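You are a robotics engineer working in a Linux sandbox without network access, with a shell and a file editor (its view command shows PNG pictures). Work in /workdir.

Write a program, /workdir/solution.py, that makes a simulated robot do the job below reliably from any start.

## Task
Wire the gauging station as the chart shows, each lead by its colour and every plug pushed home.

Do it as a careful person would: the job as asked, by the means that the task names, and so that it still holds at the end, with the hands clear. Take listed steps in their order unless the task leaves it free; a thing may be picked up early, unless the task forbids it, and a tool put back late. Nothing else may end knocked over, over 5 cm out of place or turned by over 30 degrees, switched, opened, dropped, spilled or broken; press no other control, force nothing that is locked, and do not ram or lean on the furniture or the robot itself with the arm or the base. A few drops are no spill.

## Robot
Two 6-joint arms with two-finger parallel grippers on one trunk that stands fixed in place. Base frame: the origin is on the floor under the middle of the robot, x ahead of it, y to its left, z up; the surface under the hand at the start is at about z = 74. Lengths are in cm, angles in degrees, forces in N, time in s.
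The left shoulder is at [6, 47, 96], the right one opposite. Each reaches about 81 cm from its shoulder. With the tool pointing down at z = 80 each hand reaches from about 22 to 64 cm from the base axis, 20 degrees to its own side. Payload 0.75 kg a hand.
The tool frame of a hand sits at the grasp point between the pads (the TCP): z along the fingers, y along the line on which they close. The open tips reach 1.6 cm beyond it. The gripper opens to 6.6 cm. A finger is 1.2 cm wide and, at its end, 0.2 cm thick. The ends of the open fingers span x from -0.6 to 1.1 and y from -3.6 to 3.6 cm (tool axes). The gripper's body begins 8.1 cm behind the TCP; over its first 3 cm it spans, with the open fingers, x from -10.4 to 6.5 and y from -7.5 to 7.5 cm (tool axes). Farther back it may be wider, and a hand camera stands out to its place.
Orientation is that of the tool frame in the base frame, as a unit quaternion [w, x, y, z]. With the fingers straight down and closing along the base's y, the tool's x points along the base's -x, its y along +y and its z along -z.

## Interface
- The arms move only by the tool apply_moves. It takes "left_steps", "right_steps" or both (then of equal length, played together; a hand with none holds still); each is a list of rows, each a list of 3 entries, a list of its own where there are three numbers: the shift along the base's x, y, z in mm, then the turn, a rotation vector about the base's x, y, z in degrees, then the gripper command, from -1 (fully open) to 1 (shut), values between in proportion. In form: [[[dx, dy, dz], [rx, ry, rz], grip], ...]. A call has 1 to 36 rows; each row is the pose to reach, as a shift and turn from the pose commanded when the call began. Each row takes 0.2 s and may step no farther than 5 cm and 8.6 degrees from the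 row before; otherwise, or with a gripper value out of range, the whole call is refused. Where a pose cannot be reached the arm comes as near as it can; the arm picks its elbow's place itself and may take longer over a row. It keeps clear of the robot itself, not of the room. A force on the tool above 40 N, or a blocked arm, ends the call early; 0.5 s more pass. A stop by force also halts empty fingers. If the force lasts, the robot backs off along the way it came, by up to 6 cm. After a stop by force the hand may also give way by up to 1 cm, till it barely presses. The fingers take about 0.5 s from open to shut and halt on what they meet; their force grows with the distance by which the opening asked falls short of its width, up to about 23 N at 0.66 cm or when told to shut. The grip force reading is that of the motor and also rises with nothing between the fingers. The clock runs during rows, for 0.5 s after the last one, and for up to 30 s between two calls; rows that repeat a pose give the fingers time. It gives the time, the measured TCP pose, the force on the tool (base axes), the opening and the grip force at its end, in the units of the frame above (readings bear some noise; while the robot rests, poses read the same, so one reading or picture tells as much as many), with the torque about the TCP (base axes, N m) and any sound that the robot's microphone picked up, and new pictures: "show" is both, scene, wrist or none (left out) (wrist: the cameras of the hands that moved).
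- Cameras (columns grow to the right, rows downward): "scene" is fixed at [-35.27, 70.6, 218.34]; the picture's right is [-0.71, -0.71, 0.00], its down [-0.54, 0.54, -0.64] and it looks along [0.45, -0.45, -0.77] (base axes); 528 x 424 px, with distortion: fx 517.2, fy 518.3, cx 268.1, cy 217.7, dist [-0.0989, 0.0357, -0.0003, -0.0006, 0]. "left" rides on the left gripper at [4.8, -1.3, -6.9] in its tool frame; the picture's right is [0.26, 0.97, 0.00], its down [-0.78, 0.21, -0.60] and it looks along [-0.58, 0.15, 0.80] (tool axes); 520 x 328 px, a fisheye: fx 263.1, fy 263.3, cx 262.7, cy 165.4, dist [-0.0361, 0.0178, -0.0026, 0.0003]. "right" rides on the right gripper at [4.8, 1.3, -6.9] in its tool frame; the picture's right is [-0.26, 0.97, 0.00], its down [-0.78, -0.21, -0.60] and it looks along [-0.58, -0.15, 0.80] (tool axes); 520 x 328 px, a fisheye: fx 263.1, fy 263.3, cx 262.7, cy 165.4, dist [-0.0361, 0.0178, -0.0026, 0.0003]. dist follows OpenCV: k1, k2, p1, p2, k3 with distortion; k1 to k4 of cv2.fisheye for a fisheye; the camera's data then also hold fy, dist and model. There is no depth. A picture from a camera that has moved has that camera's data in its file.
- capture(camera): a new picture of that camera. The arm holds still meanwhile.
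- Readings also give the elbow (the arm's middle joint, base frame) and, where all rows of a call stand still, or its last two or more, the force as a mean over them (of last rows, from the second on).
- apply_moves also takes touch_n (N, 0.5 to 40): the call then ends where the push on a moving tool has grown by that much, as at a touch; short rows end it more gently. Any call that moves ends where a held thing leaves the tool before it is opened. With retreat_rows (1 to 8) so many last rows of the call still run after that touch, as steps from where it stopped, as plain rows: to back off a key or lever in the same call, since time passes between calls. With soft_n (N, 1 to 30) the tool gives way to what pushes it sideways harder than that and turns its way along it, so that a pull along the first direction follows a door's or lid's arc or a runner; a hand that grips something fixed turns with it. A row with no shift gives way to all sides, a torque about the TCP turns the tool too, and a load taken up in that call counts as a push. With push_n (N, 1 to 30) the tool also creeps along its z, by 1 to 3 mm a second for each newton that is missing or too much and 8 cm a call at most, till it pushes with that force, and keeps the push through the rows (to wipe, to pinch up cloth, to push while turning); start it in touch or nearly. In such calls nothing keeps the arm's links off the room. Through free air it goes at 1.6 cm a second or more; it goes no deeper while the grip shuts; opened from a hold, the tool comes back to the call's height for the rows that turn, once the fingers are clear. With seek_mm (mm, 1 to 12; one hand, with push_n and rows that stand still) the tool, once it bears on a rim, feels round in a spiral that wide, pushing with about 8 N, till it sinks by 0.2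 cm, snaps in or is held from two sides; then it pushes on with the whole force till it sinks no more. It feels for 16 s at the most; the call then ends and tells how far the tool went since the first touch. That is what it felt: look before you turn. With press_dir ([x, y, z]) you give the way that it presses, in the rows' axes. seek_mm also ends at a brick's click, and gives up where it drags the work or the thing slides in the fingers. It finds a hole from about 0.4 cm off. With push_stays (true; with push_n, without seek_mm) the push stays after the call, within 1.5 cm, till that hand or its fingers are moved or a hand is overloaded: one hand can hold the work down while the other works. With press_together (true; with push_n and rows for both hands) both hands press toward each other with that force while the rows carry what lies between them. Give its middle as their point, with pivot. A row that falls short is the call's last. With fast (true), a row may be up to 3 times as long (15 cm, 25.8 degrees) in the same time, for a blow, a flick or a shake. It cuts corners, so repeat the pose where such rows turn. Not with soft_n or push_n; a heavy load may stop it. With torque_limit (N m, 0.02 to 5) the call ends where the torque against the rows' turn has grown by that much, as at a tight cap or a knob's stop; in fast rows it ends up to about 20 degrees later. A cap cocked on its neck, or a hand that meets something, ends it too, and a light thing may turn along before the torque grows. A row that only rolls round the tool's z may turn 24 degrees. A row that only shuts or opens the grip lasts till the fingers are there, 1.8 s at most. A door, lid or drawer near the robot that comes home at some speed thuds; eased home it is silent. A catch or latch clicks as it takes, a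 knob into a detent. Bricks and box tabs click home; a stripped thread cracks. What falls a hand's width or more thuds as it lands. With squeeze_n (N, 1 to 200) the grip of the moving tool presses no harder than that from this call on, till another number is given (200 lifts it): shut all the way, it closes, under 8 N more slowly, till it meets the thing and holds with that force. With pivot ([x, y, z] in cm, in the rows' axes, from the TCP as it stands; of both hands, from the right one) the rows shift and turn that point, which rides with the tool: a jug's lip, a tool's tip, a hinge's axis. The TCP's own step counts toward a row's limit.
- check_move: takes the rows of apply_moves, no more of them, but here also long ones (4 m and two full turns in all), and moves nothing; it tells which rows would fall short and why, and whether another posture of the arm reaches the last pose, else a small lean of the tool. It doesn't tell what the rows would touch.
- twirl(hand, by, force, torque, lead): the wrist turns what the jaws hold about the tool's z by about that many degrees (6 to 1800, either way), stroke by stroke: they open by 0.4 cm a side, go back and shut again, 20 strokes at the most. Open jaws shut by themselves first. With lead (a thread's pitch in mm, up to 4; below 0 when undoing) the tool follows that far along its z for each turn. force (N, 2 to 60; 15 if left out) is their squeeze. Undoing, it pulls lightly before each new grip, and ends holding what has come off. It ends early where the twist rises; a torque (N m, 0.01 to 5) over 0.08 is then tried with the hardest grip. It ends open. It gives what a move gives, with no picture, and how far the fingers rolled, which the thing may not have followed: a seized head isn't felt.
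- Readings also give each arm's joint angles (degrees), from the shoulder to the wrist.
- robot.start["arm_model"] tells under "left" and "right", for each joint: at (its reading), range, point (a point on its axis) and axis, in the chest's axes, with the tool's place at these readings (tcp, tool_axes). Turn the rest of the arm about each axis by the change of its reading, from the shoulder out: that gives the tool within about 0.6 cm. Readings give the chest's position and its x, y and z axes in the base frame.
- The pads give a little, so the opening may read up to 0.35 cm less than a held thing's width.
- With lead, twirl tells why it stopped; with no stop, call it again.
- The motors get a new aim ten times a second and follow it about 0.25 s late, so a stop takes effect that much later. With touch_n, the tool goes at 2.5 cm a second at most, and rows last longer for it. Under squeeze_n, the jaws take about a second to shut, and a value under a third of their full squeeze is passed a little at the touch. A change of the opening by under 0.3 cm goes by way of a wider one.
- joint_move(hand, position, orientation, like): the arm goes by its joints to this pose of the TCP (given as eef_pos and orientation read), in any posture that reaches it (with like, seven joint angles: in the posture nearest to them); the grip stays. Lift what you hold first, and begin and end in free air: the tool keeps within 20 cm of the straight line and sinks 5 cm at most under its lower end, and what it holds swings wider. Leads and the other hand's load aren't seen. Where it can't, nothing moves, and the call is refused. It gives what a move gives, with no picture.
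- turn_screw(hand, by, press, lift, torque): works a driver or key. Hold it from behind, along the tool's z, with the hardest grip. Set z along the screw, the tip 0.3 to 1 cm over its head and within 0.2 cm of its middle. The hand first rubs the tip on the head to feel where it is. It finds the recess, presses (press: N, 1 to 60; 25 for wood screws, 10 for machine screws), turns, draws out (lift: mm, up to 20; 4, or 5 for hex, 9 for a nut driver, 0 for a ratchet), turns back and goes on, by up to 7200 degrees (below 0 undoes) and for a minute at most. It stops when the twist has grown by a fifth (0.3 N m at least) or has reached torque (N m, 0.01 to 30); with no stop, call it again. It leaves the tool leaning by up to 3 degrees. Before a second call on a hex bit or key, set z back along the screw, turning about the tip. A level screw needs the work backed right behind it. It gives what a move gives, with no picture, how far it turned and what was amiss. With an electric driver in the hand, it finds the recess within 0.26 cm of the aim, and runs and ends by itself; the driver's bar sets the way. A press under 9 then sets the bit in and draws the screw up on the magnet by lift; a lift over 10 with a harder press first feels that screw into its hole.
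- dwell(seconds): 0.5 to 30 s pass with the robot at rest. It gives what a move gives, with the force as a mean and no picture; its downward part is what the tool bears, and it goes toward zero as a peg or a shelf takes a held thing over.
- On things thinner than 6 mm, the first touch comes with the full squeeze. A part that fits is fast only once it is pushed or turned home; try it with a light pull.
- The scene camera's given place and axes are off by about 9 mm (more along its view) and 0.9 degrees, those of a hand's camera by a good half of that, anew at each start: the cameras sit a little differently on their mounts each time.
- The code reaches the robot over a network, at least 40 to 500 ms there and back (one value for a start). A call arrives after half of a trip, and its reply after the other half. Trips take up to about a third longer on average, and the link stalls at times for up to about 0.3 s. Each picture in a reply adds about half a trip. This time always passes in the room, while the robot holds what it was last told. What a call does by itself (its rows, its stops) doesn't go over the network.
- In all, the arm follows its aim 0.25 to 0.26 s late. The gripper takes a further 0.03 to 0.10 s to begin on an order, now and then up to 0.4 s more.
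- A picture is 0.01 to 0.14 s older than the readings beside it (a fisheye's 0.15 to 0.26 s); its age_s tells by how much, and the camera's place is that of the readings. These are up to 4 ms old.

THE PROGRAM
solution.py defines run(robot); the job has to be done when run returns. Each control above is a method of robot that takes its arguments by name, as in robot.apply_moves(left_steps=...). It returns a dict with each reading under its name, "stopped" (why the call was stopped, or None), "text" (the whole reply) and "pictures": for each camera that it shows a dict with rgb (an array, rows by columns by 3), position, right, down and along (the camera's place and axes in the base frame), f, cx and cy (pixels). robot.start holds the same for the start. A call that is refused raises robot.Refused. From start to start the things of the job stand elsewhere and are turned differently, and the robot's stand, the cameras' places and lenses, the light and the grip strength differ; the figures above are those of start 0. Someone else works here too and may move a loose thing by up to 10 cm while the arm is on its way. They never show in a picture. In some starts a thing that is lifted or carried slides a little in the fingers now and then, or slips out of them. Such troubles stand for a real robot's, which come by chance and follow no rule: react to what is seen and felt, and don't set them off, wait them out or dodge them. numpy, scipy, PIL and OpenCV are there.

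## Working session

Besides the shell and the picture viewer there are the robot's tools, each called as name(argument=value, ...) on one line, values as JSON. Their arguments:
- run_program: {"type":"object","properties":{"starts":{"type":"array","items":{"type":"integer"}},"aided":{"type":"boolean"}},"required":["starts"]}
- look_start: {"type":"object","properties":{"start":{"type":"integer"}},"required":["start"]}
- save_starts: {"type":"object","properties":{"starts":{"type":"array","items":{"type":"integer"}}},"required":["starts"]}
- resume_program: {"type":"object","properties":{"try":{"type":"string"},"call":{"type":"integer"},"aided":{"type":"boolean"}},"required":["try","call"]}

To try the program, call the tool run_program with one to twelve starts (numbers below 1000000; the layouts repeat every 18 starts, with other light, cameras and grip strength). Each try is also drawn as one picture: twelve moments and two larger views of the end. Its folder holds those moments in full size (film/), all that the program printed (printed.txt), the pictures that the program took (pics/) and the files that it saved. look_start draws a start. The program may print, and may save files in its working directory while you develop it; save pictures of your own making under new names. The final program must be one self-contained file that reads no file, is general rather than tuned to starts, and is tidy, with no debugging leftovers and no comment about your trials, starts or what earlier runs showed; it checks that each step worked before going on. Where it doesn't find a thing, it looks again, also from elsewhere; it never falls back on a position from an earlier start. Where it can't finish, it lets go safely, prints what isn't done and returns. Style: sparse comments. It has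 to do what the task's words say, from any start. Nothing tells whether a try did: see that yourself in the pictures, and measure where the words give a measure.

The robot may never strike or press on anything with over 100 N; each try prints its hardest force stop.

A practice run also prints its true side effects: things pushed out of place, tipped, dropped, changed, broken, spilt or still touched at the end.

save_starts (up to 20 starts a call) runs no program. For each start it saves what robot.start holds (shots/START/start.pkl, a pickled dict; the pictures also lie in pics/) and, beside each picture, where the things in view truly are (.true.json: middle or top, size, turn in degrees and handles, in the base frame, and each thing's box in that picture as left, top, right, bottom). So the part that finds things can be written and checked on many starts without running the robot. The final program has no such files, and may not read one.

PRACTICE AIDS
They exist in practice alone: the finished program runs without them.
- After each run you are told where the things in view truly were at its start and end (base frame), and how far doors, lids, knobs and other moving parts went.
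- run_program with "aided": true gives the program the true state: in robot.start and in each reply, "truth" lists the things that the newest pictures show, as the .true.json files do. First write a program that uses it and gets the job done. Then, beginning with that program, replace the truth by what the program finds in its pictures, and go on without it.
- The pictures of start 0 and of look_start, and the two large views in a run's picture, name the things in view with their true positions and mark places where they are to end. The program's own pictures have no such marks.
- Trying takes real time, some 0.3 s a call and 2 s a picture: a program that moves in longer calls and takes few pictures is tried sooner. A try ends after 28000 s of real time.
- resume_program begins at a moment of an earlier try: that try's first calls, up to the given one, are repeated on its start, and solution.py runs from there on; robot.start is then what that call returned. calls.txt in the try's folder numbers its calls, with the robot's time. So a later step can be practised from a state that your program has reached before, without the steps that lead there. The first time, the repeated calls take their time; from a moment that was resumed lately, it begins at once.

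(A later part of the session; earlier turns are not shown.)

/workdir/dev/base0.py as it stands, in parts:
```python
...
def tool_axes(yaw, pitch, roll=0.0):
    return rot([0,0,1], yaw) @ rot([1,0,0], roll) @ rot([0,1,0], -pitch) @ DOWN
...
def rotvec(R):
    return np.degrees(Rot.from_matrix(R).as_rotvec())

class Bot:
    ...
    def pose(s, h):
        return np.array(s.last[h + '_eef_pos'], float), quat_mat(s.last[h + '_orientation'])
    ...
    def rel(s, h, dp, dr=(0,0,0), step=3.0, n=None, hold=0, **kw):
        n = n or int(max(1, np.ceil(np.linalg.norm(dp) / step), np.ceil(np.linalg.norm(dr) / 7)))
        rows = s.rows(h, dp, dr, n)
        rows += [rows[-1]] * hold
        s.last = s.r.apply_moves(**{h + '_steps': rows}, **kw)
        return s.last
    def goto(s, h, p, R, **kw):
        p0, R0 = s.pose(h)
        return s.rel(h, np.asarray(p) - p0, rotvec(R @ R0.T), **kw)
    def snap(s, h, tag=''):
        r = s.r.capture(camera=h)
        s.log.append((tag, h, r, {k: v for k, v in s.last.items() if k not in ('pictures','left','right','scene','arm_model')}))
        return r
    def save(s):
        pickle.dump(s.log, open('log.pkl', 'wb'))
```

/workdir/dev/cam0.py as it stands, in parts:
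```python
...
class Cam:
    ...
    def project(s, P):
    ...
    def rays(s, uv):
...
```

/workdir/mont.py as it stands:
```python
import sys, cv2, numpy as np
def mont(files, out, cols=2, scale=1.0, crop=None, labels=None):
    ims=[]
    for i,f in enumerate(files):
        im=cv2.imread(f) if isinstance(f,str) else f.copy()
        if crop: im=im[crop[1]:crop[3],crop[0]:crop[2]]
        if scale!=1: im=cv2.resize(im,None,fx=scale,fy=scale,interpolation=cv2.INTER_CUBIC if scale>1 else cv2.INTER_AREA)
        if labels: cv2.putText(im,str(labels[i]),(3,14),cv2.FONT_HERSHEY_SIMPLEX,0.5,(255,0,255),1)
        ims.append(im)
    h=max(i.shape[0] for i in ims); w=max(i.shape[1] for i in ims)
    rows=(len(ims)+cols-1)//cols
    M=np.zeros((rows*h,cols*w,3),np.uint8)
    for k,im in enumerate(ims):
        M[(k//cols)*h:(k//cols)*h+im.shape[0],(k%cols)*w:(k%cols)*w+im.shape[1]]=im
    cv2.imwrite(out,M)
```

run_program(starts=[0], aided=true)

```text
start 0: the program ran to its end; ended at 17 s after 19 calls; force stops 0; side effects: gs white lead b is still touched; picture: runs/004_start0/film.png
truly, at the start (base frame, cm): red lead middle [36.6, 6.6, 74.3]; red plug middle [34.9, 29.0, 74.7], turned -98.0 degrees; red plug middle [38.2, -15.8, 74.7], turned 7.0 degrees; yellow lead middle [41.8, -1.1, 74.5]; yellow plug middle [32.3, 18.8, 74.8], turned 127.0 degrees; yellow plug middle [47.9, -22.6, 74.7], turned -61.0 degrees; blue lead middle [29.8, 7.1, 74.3]; blue plug middle [30.7, 23.5, 74.7], turned 69.0 degrees; blue plug middle [29.0, -9.4, 74.7], turned -77.0 degrees; green lead middle [43.0, -9.5, 74.4]; green plug middle [47.7, 6.1, 74.7], turned -177.0 degrees; green plug middle [34.4, -23.3, 74.8], turned -134.0 degrees; white lead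 middle [38.4, -17.6, 74.3]; white plug middle [34.3, 2.2, 74.8], turned 111.0 degrees; white plug middle [38.5, -38.0, 74.7], turned 128.0 degrees; wiring chart middle [76.0, -15.7, 92.3], turned -89.0 degrees
truly, at the end (base frame, cm): red lead middle [36.8, 6.5, 74.3]; red plug middle [34.9, 28.9, 74.7], turned -87.0 degrees; red plug middle [37.8, -16.0, 74.7], turned 118.0 degrees; yellow lead middle [41.8, -1.1, 74.5]; yellow plug middle [32.3, 18.8, 74.8], turned 127.0 degrees; yellow plug middle [47.9, -22.6, 74.7], turned -60.0 degrees; blue lead middle [29.8, 7.1, 74.3]; blue plug middle [30.7, 23.5, 74.7], turned 69.0 degrees; blue plug middle [29.0, -9.4, 74.7], turned -77.0 degrees; green lead middle [43.2, -9.6, 74.4]; green plug middle [47.7, 6.1, 74.7], turned -94.0 degrees; green plug middle [34.6, -23.4, 74.8], turned -137.0 degrees; white lead middle [40.8, -27.7, 74.8]; white plug middle [36.2, -7.9, 74.8], turned 112.0 degrees; white plug middle [49.1, -43.5, 76.5], turned 179.0 degrees; wiring chart middle [76.0, -15.7, 92.3], turned -89.0 degrees
right [38.5, -38, 90] -92 20 -> [ 38.4  -37.87  90.42] [-0.7  0.1  0.4] None [-0.3, 0.2, 4.3] 3.59 3.5
right [38.5, -38, 81] -92 20 -> [ 38.43 -37.94  81.03] [-0.3 -0.1 -0.3] None [2.0, 0.8, 5.1] 3.59 5.2
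right [38.5, -38, 78] -92 20 -> [ 38.55 -38.13  78.03] [ 0.1 -0.1 -0.2] None [1.7, 2.0, 4.4] 3.59 6.4
right [38.5, -38, 76] -92 20 -> [ 38.4  -38.16  75.97] [-0.   0.3  0.1] None [-0.4, 0.0, 3.5] 3.59 8.1
t: 9.7
left_eef_pos: [34.31, 8.21, 102.74]
left_orientation: [-0.004, 0.003, 1.0, 0.01]
left_wrist_force: [-1.8, 3.1, -1.0]
left_mean force: [-1.78, 2.32, -1.67]
left_torque: [-0.25, -0.09, 0.02]
left_width: 6.59
left_gripper_force: 0.0
left_joint angles: [54.0, 26.1, 0.0, 59.4, -0.2, 95.8, 53.6]
left_elbow: [16.91, 32.0, 120.3]
right_eef_pos: [38.45, -38.2, 75.93]
right_orientation: [0.121, 0.708, 0.684, -0.126]
right_wrist_force: [1.5, 0.5, 5.5]
right_mean force: [0.97, 0.77, 4.93]
right_torque: [-0.04, 0.2, -0.2]
right_width: 1.4
right_gripper_force: 23.4
right_joint angles: [25.6, 28.4, 0.0, 117.7, -24.9, 46.3, 136.8]
right_elbow: [23.6, -38.61, 119.64]
right joints allow a turn about the tool's z of: [30.0, -310.0]
chest position: [-0.02, -0.01, 96.01]
chest axes: [[1.0, 0.0, 0.0], [0.0, 1.0, 0.0], [0.0, 0.0, 1.0]]
right [38.5, -38, 80] -92 20 -> [ 38.   -38.14  78.94] [-0.8  1.4 -0.1] None [0.3, -1.4, -8.3] 1.4 10.9
[([38.2, -17.8, 75.2], [[35.3, -0.2, 74.8], [38.1, -35.7, 77.8], [38.1, -35.7, 77.8], [35.3, -0.2, 74.8]]), ([34.5, 2.0, 74.8], None), ([38.0, -38.0, 77.8], None)]
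right [44, -42, 79] 0 20 -> [ 43.81 -41.6   79.32] [1.4 2.6 0.4] None [0.0, 1.1, -4.0] 1.4 14.6
[([38.2, -25.6, 75.5], [[36.8, -7.9, 74.8], [39.2, -40.8, 78.2], [41.5, -41.5, 78.4], [36.8, -7.9, 74.8]]), ([35.9, -5.8, 74.8], None), ([43.7, -41.5, 78.3], None)]
right [47, -43, 77.5] 0 20 -> [ 47.1  -43.07  77.84] [ 0.3 -0.3 -0.2] None [-8.2, -0.2, 4.3] 1.4 15.8
[([39.8, -27.0, 74.9], [[37.0, -9.2, 74.9], [42.9, -42.6, 76.6], [44.8, -43.0, 76.8], [37.0, -9.2, 74.9]]), ([36.1, -7.1, 74.8], None), ([47.1, -43.0, 76.8], None)]
right [49, -43.5, 77.5] 0 20 -> [ 49.14 -43.51  77.51] [ 0.  -0.4  0.5] None [-9.8, 0.2, 2.6] 1.4 16.8
[([40.8, -27.7, 74.8], [[37.1, -10.0, 74.9], [44.9, -43.1, 76.3], [46.8, -43.4, 76.5], [37.1, -10.0, 74.9]]), ([36.2, -7.9, 74.8], None), ([49.1, -43.5, 76.5], None)]
```

```bash
cd /workdir; python3 -c "
from mont import *
import glob
fs=sorted(glob.glob('runs/004_start0/pics/*right.png'))
mont(fs[-9:],'v/c.png',3,1.0)
mont([fs[-5],fs[-4],fs[-2],fs[-1]],'v/d.png',2,3.5,crop=(160,50,380,240))
"
```

```text
(no output)
```

View /workdir/v/c.png

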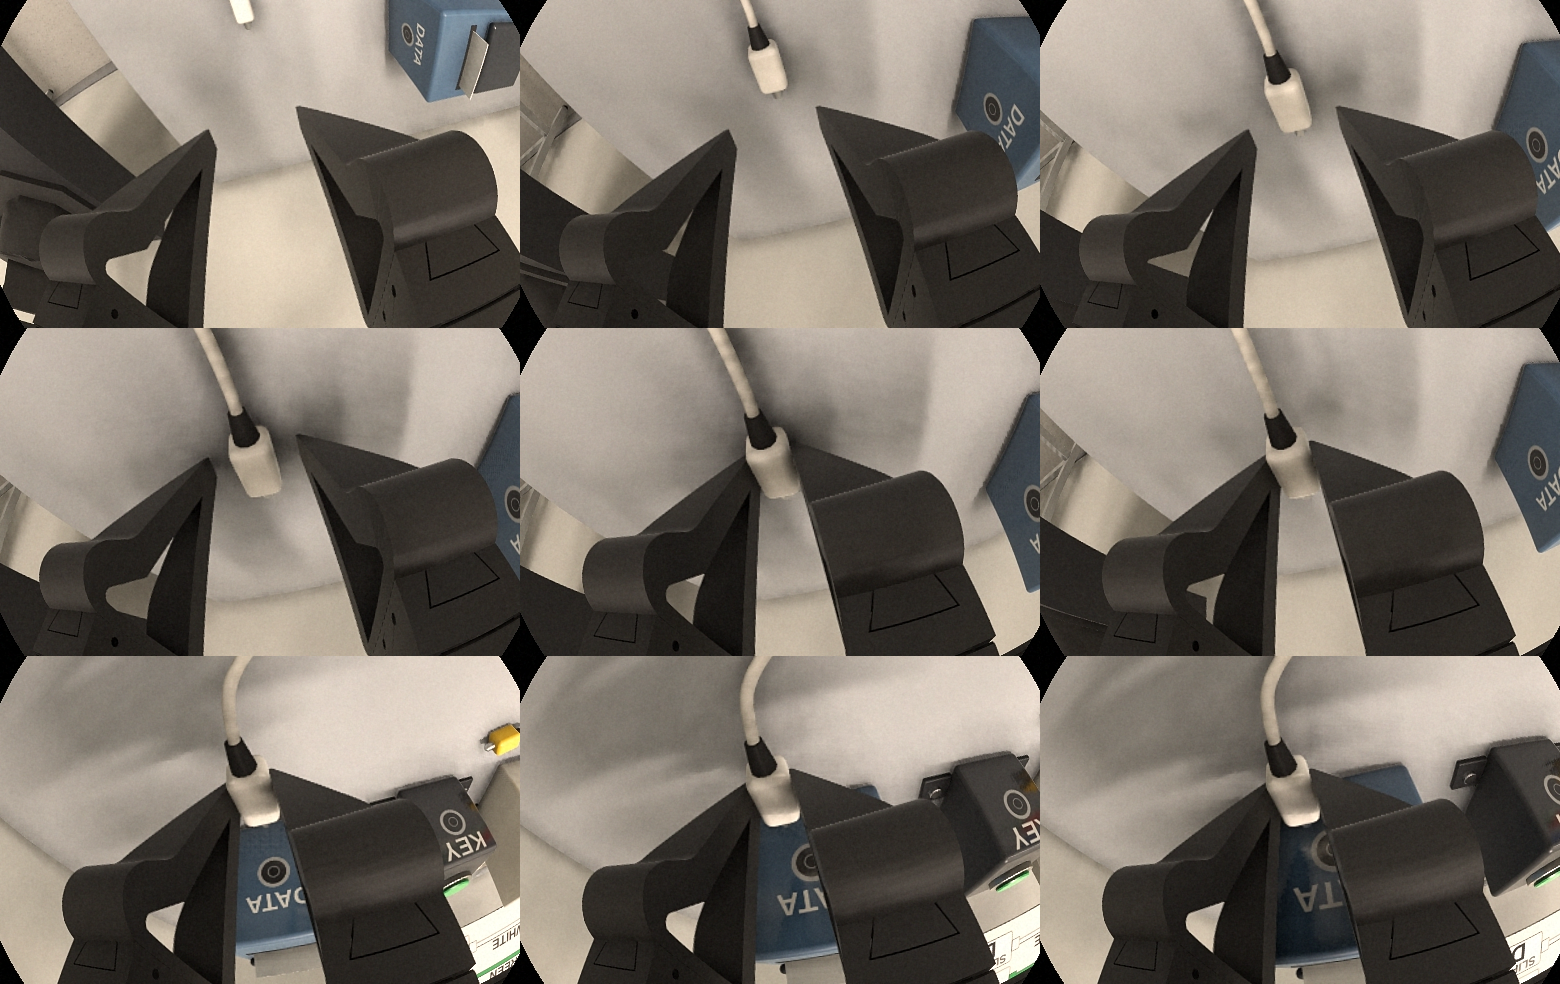

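View /workdir/v/d.png

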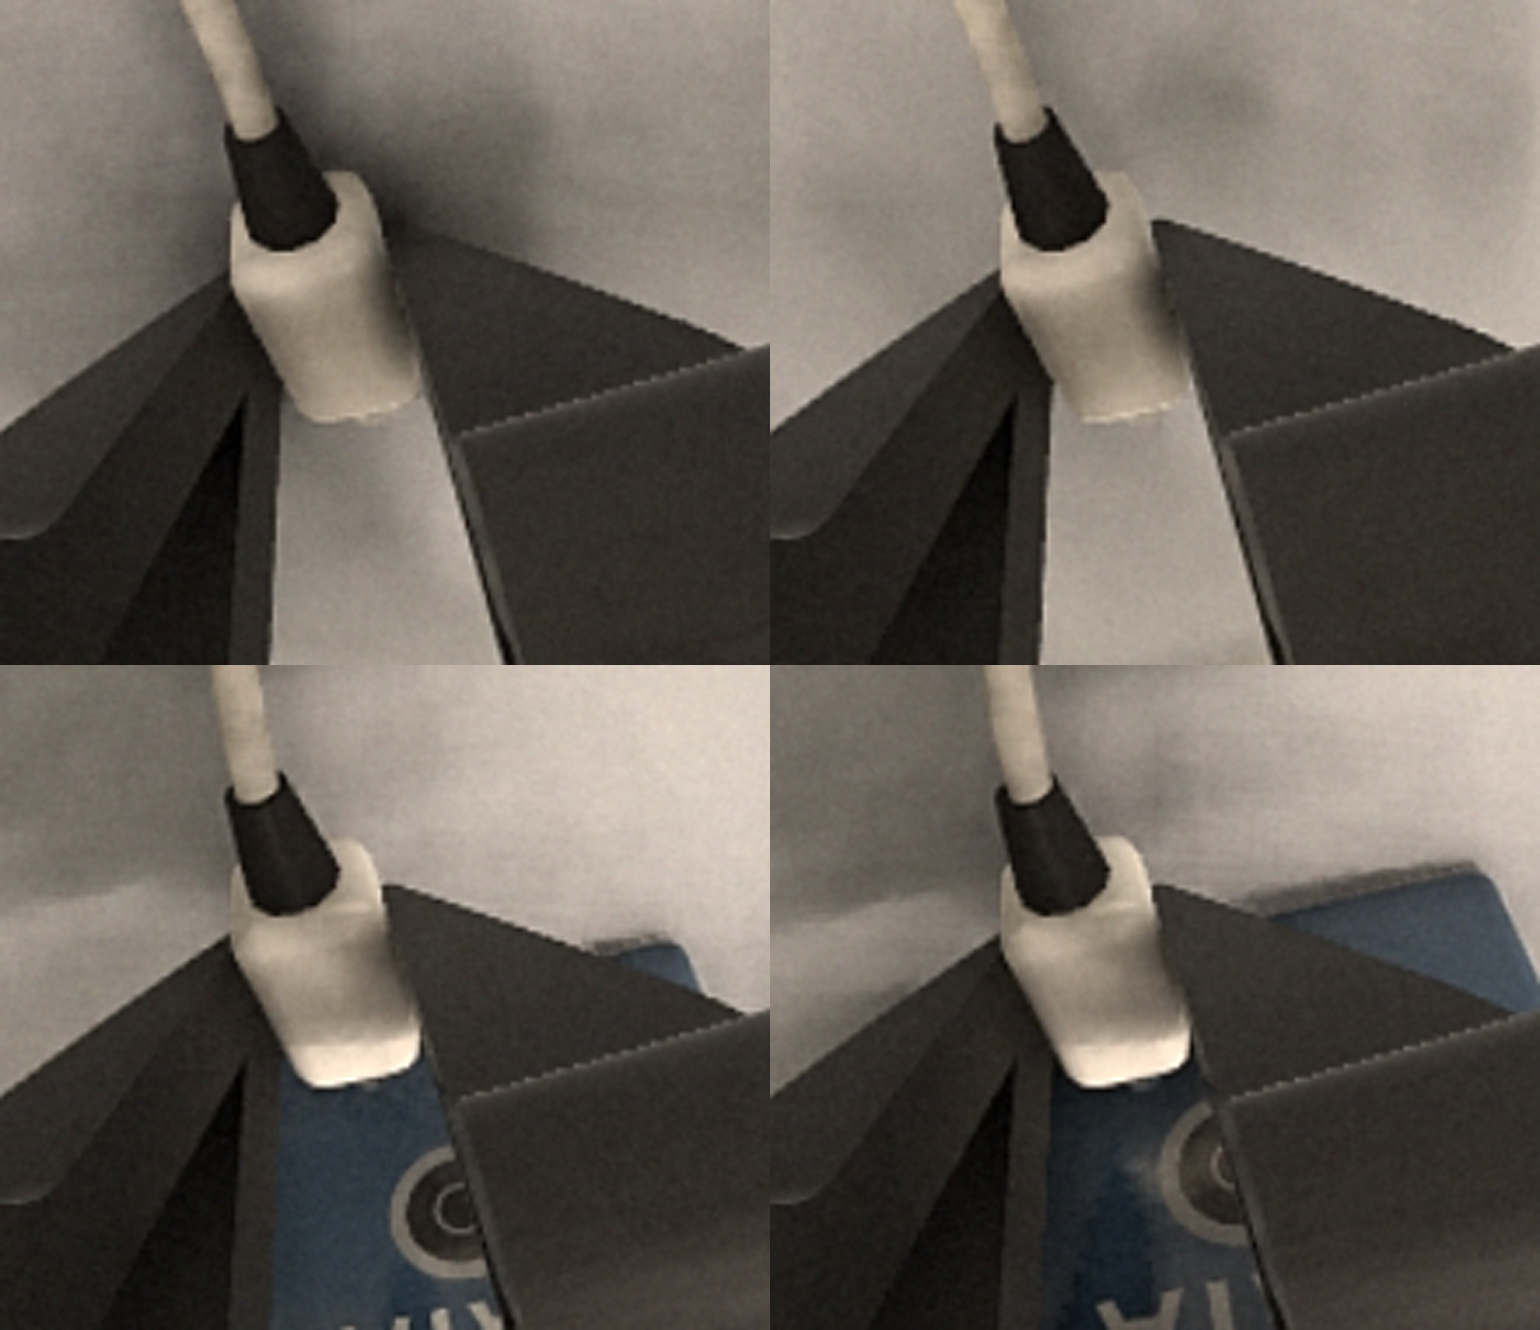

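```bash
cd /workdir; python3 -c "
from mont import *
import cv2
def c(f,x,y,w=100,h=70): return cv2.imread('runs/003_start0/pics/'+f)[y:y+h,x:x+w]
mont([c('034_right.png',325,5),c('029_right.png',135,5),c('015_left.png',235,50),c('031_right.png',215,115),c('010_left.png',210,120),c('015_left.png',175,120)],'v/d.png',3,5)
"
```

```text
(no output)
```

View /workdir/v/d.png

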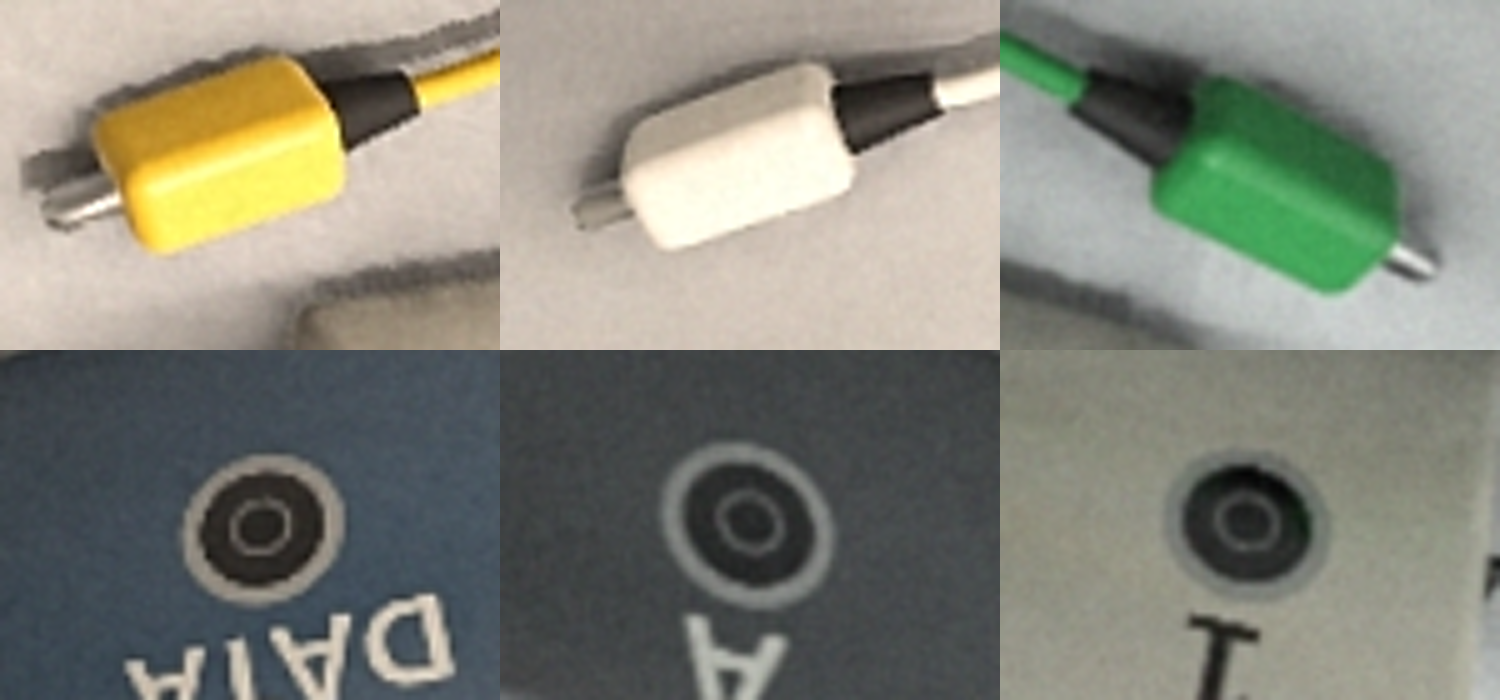

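View /workdir/runs/004_start0/film.png

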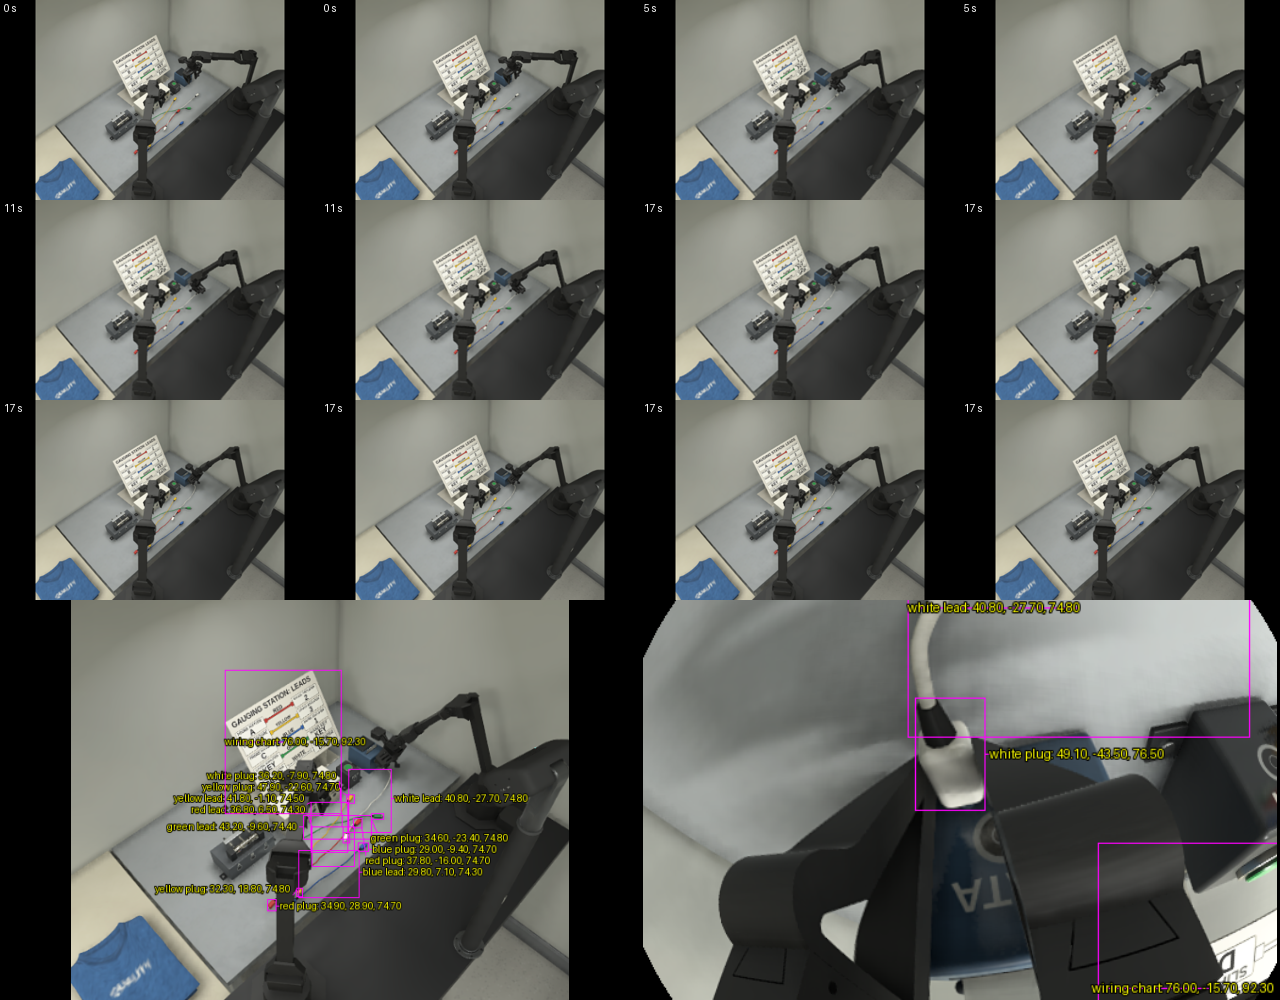

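```bash
cd /workdir; cat runs/004_start0/calls.txt | tail -8; cat > dev/a2.py <<'EOF'
import sys; sys.path.insert(0,'dev'); sys.path.insert(0,'.')
from cam0 import *; import pickle
log=pickle.load(open('runs/004_start0/log.pkl','rb'))
log3=pickle.load(open('runs/003_start0/log.pkl','rb'))
def tri(obs):
    A=0;b=0
    for c,uv in obs:
        r=c.rays(uv); M=np.eye(3)-np.outer(r,r); A=A+M; b=b+M@c.p
    P=np.linalg.solve(A,b); return P,[np.round(c.project(P)-uv,1) for c,uv in obs]
C=lambda L,i: Cam(L[i][2]['pictures'][L[i][1]])
print(tri([(C(log,6),(273,215)),(C(log,7),(291.5,205.5)),(C(log,8),(292.5,192))]))
print(tri([(C(log,6),(273,215)),(C(log,7),(291.5,205.5)),(C(log,8),(292.5,192)),(C(log3,12),(267,149.5)),(C(log3,11),(205,172))]))
EOF
python3 dev/a2.py
```

```text
12 11.0 s capture
13 14.6 s apply_moves
14 14.6 s capture
15 15.8 s apply_moves
16 15.8 s capture
17 16.8 s apply_moves
18 16.9 s capture
19 17.0 s capture
(array([ 52.9874482 , -42.96391584,  77.04976185]), [array([-0.1,  0.8]), array([-0.9, -1.1]), array([1.3, 0.1])])
(array([ 51.95863259, -42.88105627,  77.69367462]), [array([-1. ,  3.2]), array([-0.5,  2.2]), array([2.3, 2.7]), array([ 1.4, -0.3]), array([-1. , -4.1])])
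```

```bash
cd /workdir; cat >> dev/a2.py <<'EOF'
c=C(log,8); tip=np.array([49.14+2.5,-43.51,76.5]); r=c.rays((265.7,169.5)); t=c.p+r*((tip-c.p)@r); print(t, t-np.array([49.14,-43.51,77.51]))
EOF
python3 dev/a2.py | tail -1
cat > dev/exp3.py <<'EOF'
def run(robot):
    b = Bot(robot)
    h = 'right'
    b.grip[h] = 1
    def show(r, tag=''):
        pp, R = b.pose(h)
        print(tag, pp, np.round(rotvec(R @ tool_axes(0, 20).T), 1), r['stopped'], r[h + '_wrist_force'], r[h + '_width'], r['t'], [l for l in r['text'].split('\n') if 'sound' in l or 'click' in l or 'seek' in l or 'touch' in l])
    def white(c):
        out = []
        L = [t for t in c['truth'] if t['name'] == 'white lead']
        for t in c['truth']:
            if t['name'] == 'white plug' and t['centre'][1] < -30: out += [t['centre'], t['tilt'], t['yaw']]
        return out
    show(b.goto(h, [49.0, -43.1, 77.9], tool_axes(0, 20), hold=1)); print(white(b.snap(h)))
    show(b.goto(h, [49.5, -43.1, 77.9], tool_axes(0, 20), hold=1)); print(white(b.snap(h)))
    for i in range(5):
        show(b.rel(h, [0.5, 0, 0], n=2, hold=1)); print(white(b.snap(h)))
    b.save()
EOF
cat dev/base0.py dev/exp3.py > solution.py
```

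```text
[ 51.55348923 -43.89765387  76.46581719] [ 2.41348923 -0.38765387 -1.04418281]
```

resume_program(try="004_start0", call=17, aided=true)

```text
start 0: the program ran to its end; ended at 25 s after 14 calls; force stops 0; side effects: gs white lead b is still touched; picture: runs/005_start0/film.png
truly, at the start (base frame, cm): red lead middle [36.6, 6.6, 74.3]; red plug middle [34.9, 29.0, 74.7], turned -98.0 degrees; red plug middle [38.2, -15.8, 74.7], turned 7.0 degrees; yellow lead middle [41.8, -1.1, 74.5]; yellow plug middle [32.3, 18.8, 74.8], turned 127.0 degrees; yellow plug middle [47.9, -22.6, 74.7], turned -61.0 degrees; blue lead middle [29.8, 7.1, 74.3]; blue plug middle [30.7, 23.5, 74.7], turned 69.0 degrees; blue plug middle [29.0, -9.4, 74.7], turned -77.0 degrees; green lead middle [43.0, -9.5, 74.4]; green plug middle [47.7, 6.1, 74.7], turned -177.0 degrees; green plug middle [34.4, -23.3, 74.8], turned -134.0 degrees; white lead middle [38.4, -17.6, 74.3]; white plug middle [34.3, 2.2, 74.8], turned 111.0 degrees; white plug middle [38.5, -38.0, 74.7], turned 128.0 degrees; wiring chart middle [76.0, -15.7, 92.3], turned -89.0 degrees
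truly, at the end (base frame, cm): red lead middle [36.8, 6.5, 74.3]; red plug middle [34.9, 28.9, 74.7], turned -87.0 degrees; red plug middle [37.8, -16.0, 74.7], turned 109.0 degrees; yellow lead middle [41.8, -1.1, 74.5]; yellow plug middle [32.3, 18.8, 74.8], turned 127.0 degrees; yellow plug middle [47.9, -22.6, 74.7], turned -60.0 degrees; blue lead middle [29.8, 7.1, 74.3]; blue plug middle [30.7, 23.5, 74.7], turned 69.0 degrees; blue plug middle [29.0, -9.4, 74.7], turned -77.0 degrees; green lead middle [43.2, -9.6, 74.4]; green plug middle [47.7, 6.1, 74.7], turned -110.0 degrees; green plug middle [34.6, -23.4, 74.8], turned -138.0 degrees; white lead middle [40.7, -27.7, 74.3]; white plug middle [36.2, -7.9, 74.8], turned 113.0 degrees; white plug middle [49.3, -43.1, 75.5], turned -179.0 degrees; wiring chart middle [76.0, -15.7, 92.3], turned -89.0 degrees
 [ 48.82 -43.36  77.44] [-0.2  0.7 -0.4] None [-4.6, -1.2, -2.7] 1.4 17.8 []
[[48.8, -43.3, 76.4], 90, 57.0]
 [ 49.18 -43.2   77.74] [-0.3  0.7 -0.2] None [-10.0, -2.2, -1.7] 1.4 18.8 []
[[49.1, -43.2, 76.7], 90, 61.0]
 [ 49.23 -43.18  77.79] [-0.1  1.4 -0.1] None [-18.0, -1.7, 6.0] 1.4 20.1 []
[[49.2, -43.1, 76.8], 89, 6.0]
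 [ 49.27 -43.14  77.55] [ 0.   2.1 -0.1] None [-31.1, -3.4, 8.5] 1.4 21.3 []
[[49.2, -43.1, 76.5], 89, 2.0]
 [ 49.37 -43.13  77.23] [-0.1  2.8 -0.1] None [-33.8, -3.1, 9.2] 1.4 22.5 []
[[49.2, -43.1, 76.2], 94, -174.0]
 [ 49.55 -43.14  76.89] [-0.2  3.4 -0.2] None [-35.0, -2.6, 6.4] 1.4 23.8 []
[[49.2, -43.1, 75.9], 101, -178.0]
 [ 49.79 -43.14  76.56] [-0.2  4.  -0.2] None [-37.3, -3.5, 6.2] 1.4 25.0 []
[[49.3, -43.1, 75.5], 109, -179.0]
```

```bash
cd /workdir; python3 -c "
from mont import *
import glob
fs=sorted(glob.glob('runs/005_start0/pics/*right.png'))
print(fs)
mont(fs[-7:-1],'v/d.png',3,3,crop=(190,70,350,240))
"
```

```text
['runs/005_start0/pics/023_right.png', 'runs/005_start0/pics/025_right.png', 'runs/005_start0/pics/027_right.png', 'runs/005_start0/pics/029_right.png', 'runs/005_start0/pics/032_right.png', 'runs/005_start0/pics/034_right.png', 'runs/005_start0/pics/036_right.png']
```

View /workdir/v/d.png

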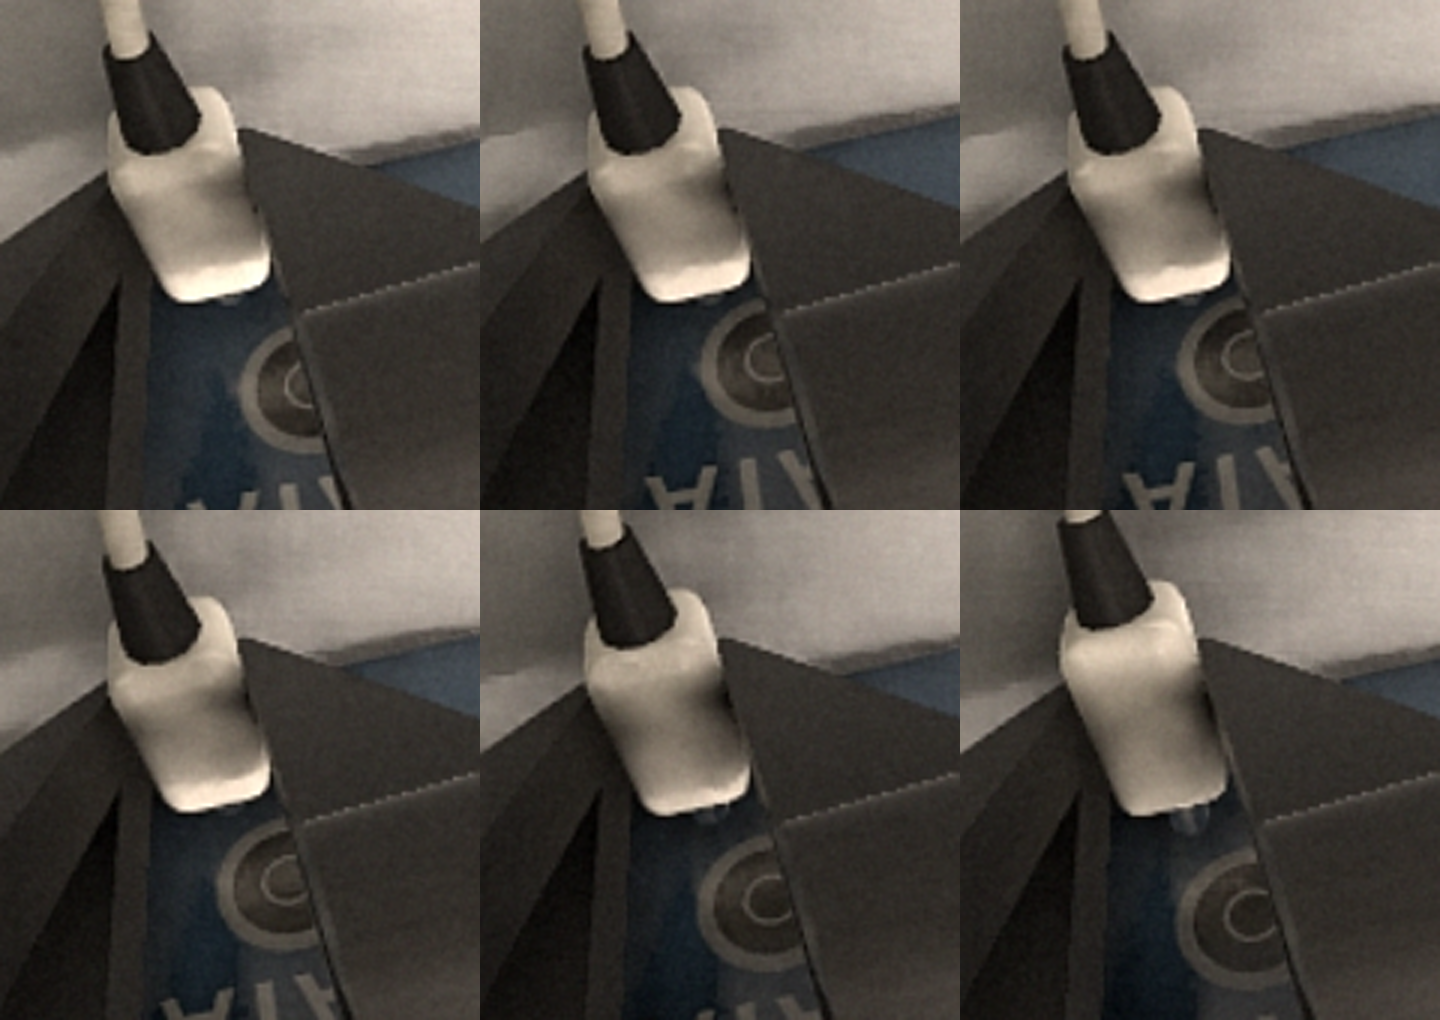

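```bash
cd /workdir; cat > dev/exp3.py <<'EOF'
def run(robot):
    b = Bot(robot)
    h = 'right'
    b.grip[h] = 1
    seen = set()
    def show(r, tag=''):
        pp, R = b.pose(h)
        print(tag, pp, np.round(rotvec(R @ tool_axes(0, 20).T), 1), r['stopped'], r[h + '_wrist_force'], r[h + '_width'], r['t'], [l for l in r['text'].split('\n') if not l.startswith(('left', 'right', 'chest', 't:'))])
    def white(c):
        out = []
        for t in c['truth']:
            if t['name'] == 'white plug' and t['centre'][1] < -30: out += [t['centre'], t['tilt'], t['yaw']]
        return out
    show(b.goto(h, [47.5, -42.65, 79.0], tool_axes(0, 20), hold=1)); print(white(b.snap(h)))
    show(b.goto(h, [48.2, -42.65, 79.03], tool_axes(0, 20), hold=1)); print(white(b.snap(h)))
    show(b.goto(h, [48.8, -42.65, 79.03], tool_axes(0, 20), hold=1)); print(white(b.snap(h)))
    for i in range(7):
        show(b.rel(h, [0.4, 0, 0], n=2, hold=1)); print(white(b.snap(h)))
    for i in range(6):
        show(b.rel(h, [-0.5, 0, 0], n=2, hold=1)); print(white(b.snap(h)))
    b.save()
EOF
cat dev/base0.py dev/exp3.py > solution.py
```

```text
(no output)
```

resume_program(try="004_start0", call=17, aided=true)

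```text
start 0: the program ran to its end; ended at 36 s after 32 calls; force stops 1, the hardest at 40 N; side effects: gs white lead b is still touched; picture: runs/006_start0/film.png
truly, at the start (base frame, cm): red lead middle [36.6, 6.6, 74.3]; red plug middle [34.9, 29.0, 74.7], turned -98.0 degrees; red plug middle [38.2, -15.8, 74.7], turned 7.0 degrees; yellow lead middle [41.8, -1.1, 74.5]; yellow plug middle [32.3, 18.8, 74.8], turned 127.0 degrees; yellow plug middle [47.9, -22.6, 74.7], turned -61.0 degrees; blue lead middle [29.8, 7.1, 74.3]; blue plug middle [30.7, 23.5, 74.7], turned 69.0 degrees; blue plug middle [29.0, -9.4, 74.7], turned -77.0 degrees; green lead middle [43.0, -9.5, 74.4]; green plug middle [47.7, 6.1, 74.7], turned -177.0 degrees; green plug middle [34.4, -23.3, 74.8], turned -134.0 degrees; white lead middle [38.4, -17.6, 74.3]; white plug middle [34.3, 2.2, 74.8], turned 111.0 degrees; white plug middle [38.5, -38.0, 74.7], turned 128.0 degrees; wiring chart middle [76.0, -15.7, 92.3], turned -89.0 degrees
truly, at the end (base frame, cm): red lead middle [36.8, 6.5, 74.3]; red plug middle [34.9, 28.9, 74.7], turned -87.0 degrees; red plug middle [37.8, -16.0, 74.8], turned 95.0 degrees; yellow lead middle [41.8, -1.1, 74.5]; yellow plug middle [32.3, 18.8, 74.8], turned 127.0 degrees; yellow plug middle [47.9, -22.6, 74.7], turned -60.0 degrees; blue lead middle [29.8, 7.1, 74.3]; blue plug middle [30.7, 23.5, 74.7], turned 69.0 degrees; blue plug middle [29.0, -9.4, 74.7], turned -77.0 degrees; green lead middle [43.2, -9.6, 74.4]; green plug middle [47.7, 6.1, 74.7], turned -166.0 degrees; green plug middle [34.6, -23.4, 74.8], turned -137.0 degrees; white lead middle [39.5, -27.6, 75.1]; white plug middle [36.2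, -7.9, 74.8], turned 113.0 degrees; white plug middle [47.1, -42.6, 77.5], turned -81.0 degrees; wiring chart middle [76.0, -15.7, 92.3], turned -89.0 degrees
 [ 47.75 -42.78  78.42] [-0.1  0.4 -0.1] None [10.8, 0.8, -8.1] 1.4 17.8 []
[[47.7, -42.7, 77.4], 90, 152.0]
 [ 47.61 -42.79  78.84] [-0.1  0.9 -0.4] None [-0.6, -0.4, -8.9] 1.4 18.8 []
[[47.6, -42.7, 77.8], 90, 9.0]
 [ 48.95 -42.53  79.67] [ 0.1 -0.9 -0.1] None [-7.5, 0.0, 2.3] 1.4 19.9 []
[[48.9, -42.5, 78.6], 91, -176.0]
 [ 49.18 -42.48  79.64] [ 0.1 -0.7  0. ] None [-15.0, -0.7, 3.8] 1.4 21.1 []
[[49.1, -42.4, 78.6], 91, -176.0]
 [ 49.22 -42.45  79.34] [ 0.1 -0.   0.2] None [-20.8, -0.4, 5.0] 1.4 22.3 []
[[49.2, -42.4, 78.3], 91, -175.0]
 [ 49.49 -42.46  79.11] [-0.   0.3  0.1] None [-17.2, -1.4, -0.7] 1.4 23.6 []
[[49.5, -42.4, 78.1], 88, -2.0]
 [ 49.9  -42.49  79.07] [-0.   0.4  0.1] None [-19.6, -2.0, 4.5] 1.4 24.8 []
[[49.8, -42.4, 78.1], 88, -2.0]
 [ 50.12 -42.49  79.08] [-0.   0.7  0.2] None [-24.5, -1.3, 5.7] 1.4 26.1 ['heard: snap']
[[50.0, -42.5, 78.1], 88, 2.0]
 [ 50.19 -42.5   79.  ] [-0.2  1.2  0.3] None [-28.6, -2.7, 9.0] 1.4 27.3 []
[[50.1, -42.5, 78.0], 90, -44.0]
 [ 50.21 -42.51  78.98] [-0.2  1.9  0.4] stopped in row 3 (right hand): the force on the tool passed its limit at 40 N (the readings are from after the stop); the commanded pose is now the measured one [-1.5, -0.2, 4.5] 1.4 28.7 ['stops so far: 1, the hardest at 40 N', 'stopped in row 3 (right hand): the force on the tool passed its limit at 40 N (the readings are from after the stop); the commanded pose is now the measured one']
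[[50.1, -42.5, 78.0], 90, -148.0]
 [ 50.18 -42.51  78.99] [-0.1  1.5  0.3] None [12.0, 0.8, -1.4] 1.4 29.9 ['stops so far: 1, the hardest at 40 N']
[[50.1, -42.5, 78.0], 91, -156.0]
 [ 49.92 -42.51  78.96] [0.1 1.  0.4] None [20.2, 1.6, -6.0] 1.4 31.1 ['stops so far: 1, the hardest at 40 N']
[[49.8, -42.5, 77.9], 91, -159.0]
 [ 48.92 -42.57  78.77] [-0.1  1.8  0.3] None [7.5, 0.0, -3.7] 1.4 32.4 ['heard: pop', 'stops so far: 1, the hardest at 40 N']
[[48.8, -42.5, 77.8], 91, -140.0]
 [ 48.2  -42.67  78.47] [-0.1  2.5  0.1] None [11.3, 2.1, -7.2] 1.4 33.6 ['stops so far: 1, the hardest at 40 N']
[[48.1, -42.6, 77.5], 90, -72.0]
 [ 47.76 -42.68  78.45] [-0.1  2.5  0.1] None [11.5, 1.0, -7.5] 1.4 34.8 ['stops so far: 1, the hardest at 40 N']
[[47.6, -42.7, 77.4], 90, -70.0]
 [ 47.2  -42.69  78.5 ] [-0.1  2.4  0.1] None [11.7, 0.6, -7.1] 1.4 36.1 ['stops so far: 1, the hardest at 40 N']
[[47.1, -42.6, 77.5], 90, -81.0]
```

```bash
cd /workdir; cat > dev/exp4.py <<'EOF'
def run(robot):
    b = Bot(robot)
    rng = np.random.default_rng(int(robot.start['left_eef_pos'][0] * 100))
    cmd = {h: b.pose(h) for h in ('left', 'right')}
    moves = []
    def to(h, p, R, hold=1):
        p0, R0 = cmd[h]
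        r = b.rel(h, np.asarray(p) - p0, rotvec(R @ R0.T), hold=hold, step=4)
        cmd[h] = (np.asarray(p, float), R)
        if r['stopped']: print(r['stopped']); cmd[h] = b.pose(h)
        moves.append((h, cmd[h], {k: v for k, v in r.items() if k.startswith(h + '_') or k in ('t', 'stopped')}))
    for h in ('left', 'right'):
        b.log.append(('start', h, {'pictures': {h: robot.start['pictures'][h]}, 'truth': robot.start['truth']}, {k: v for k, v in robot.start.items() if k not in ('pictures','left','right','scene','arm_model')}))
    for h, s in (('left', 1), ('right', -1)):
        o = 'right' if h == 'left' else 'left'
        to(o, [28, -s * 42, 100], tool_axes(0, 10))
        off = -7 if h == 'right' else 0
        views = [([33, 25, 100], 0, 0), ([33, 10, 100], 0, -15), ([36, 22, 90], 0, 40), ([36, 10, 89], -20, 45), ([36, 0, 89], 0, 45), ([40, 10, 92], 0, 5),
                 ([40, 25, 88], 80, 10), ([42, 12, 88], 95, 5), ([44, 5, 88], -80, 15), ([42, -8, 88], -90, 20), ([32, 10, 86], -90, 10), ([30, 15, 86], 90, 10),
                 ([42, 20, 87], 0, 20), ([42, 5, 87], 0, 25), ([42, -3, 87], 0, 25), ([30, 0, 90], -30, 10)]
        for p, yaw, pitch in views:
            p = np.array([p[0], s * p[1] + off, p[2]], float)
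            if s * yaw != 0 and abs(yaw) > 60 and abs(rotvec(tool_axes(s * yaw, pitch) @ cmd[h][1].T)[2]) > 150:
                to(h, cmd[h][0], tool_axes(0, 10))
            to(h, p, tool_axes(s * yaw, pitch), hold=2)
            b.snap(h, 'view')
        c = np.array([42, s * 12 + off, 87.0]); R = tool_axes(0, 20)
        for i in range(24):
            sc = [0.15, 0.4, 1.0, 2.0][(i // 3) % 4]
            to(h, c + rng.normal(size=3) * sc * [1, 1, 0.5], Rot.from_rotvec(rng.normal(size=3) * sc * 0.02).as_matrix() @ R, hold=i % 3)
            if i % 4 == 3: b.snap(h, 'small')
    b.save()
    pickle.dump(moves, open('moves.pkl', 'wb'))
EOF
cat dev/base0.py dev/exp4.py > solution.py
```

```text
(no output)
```

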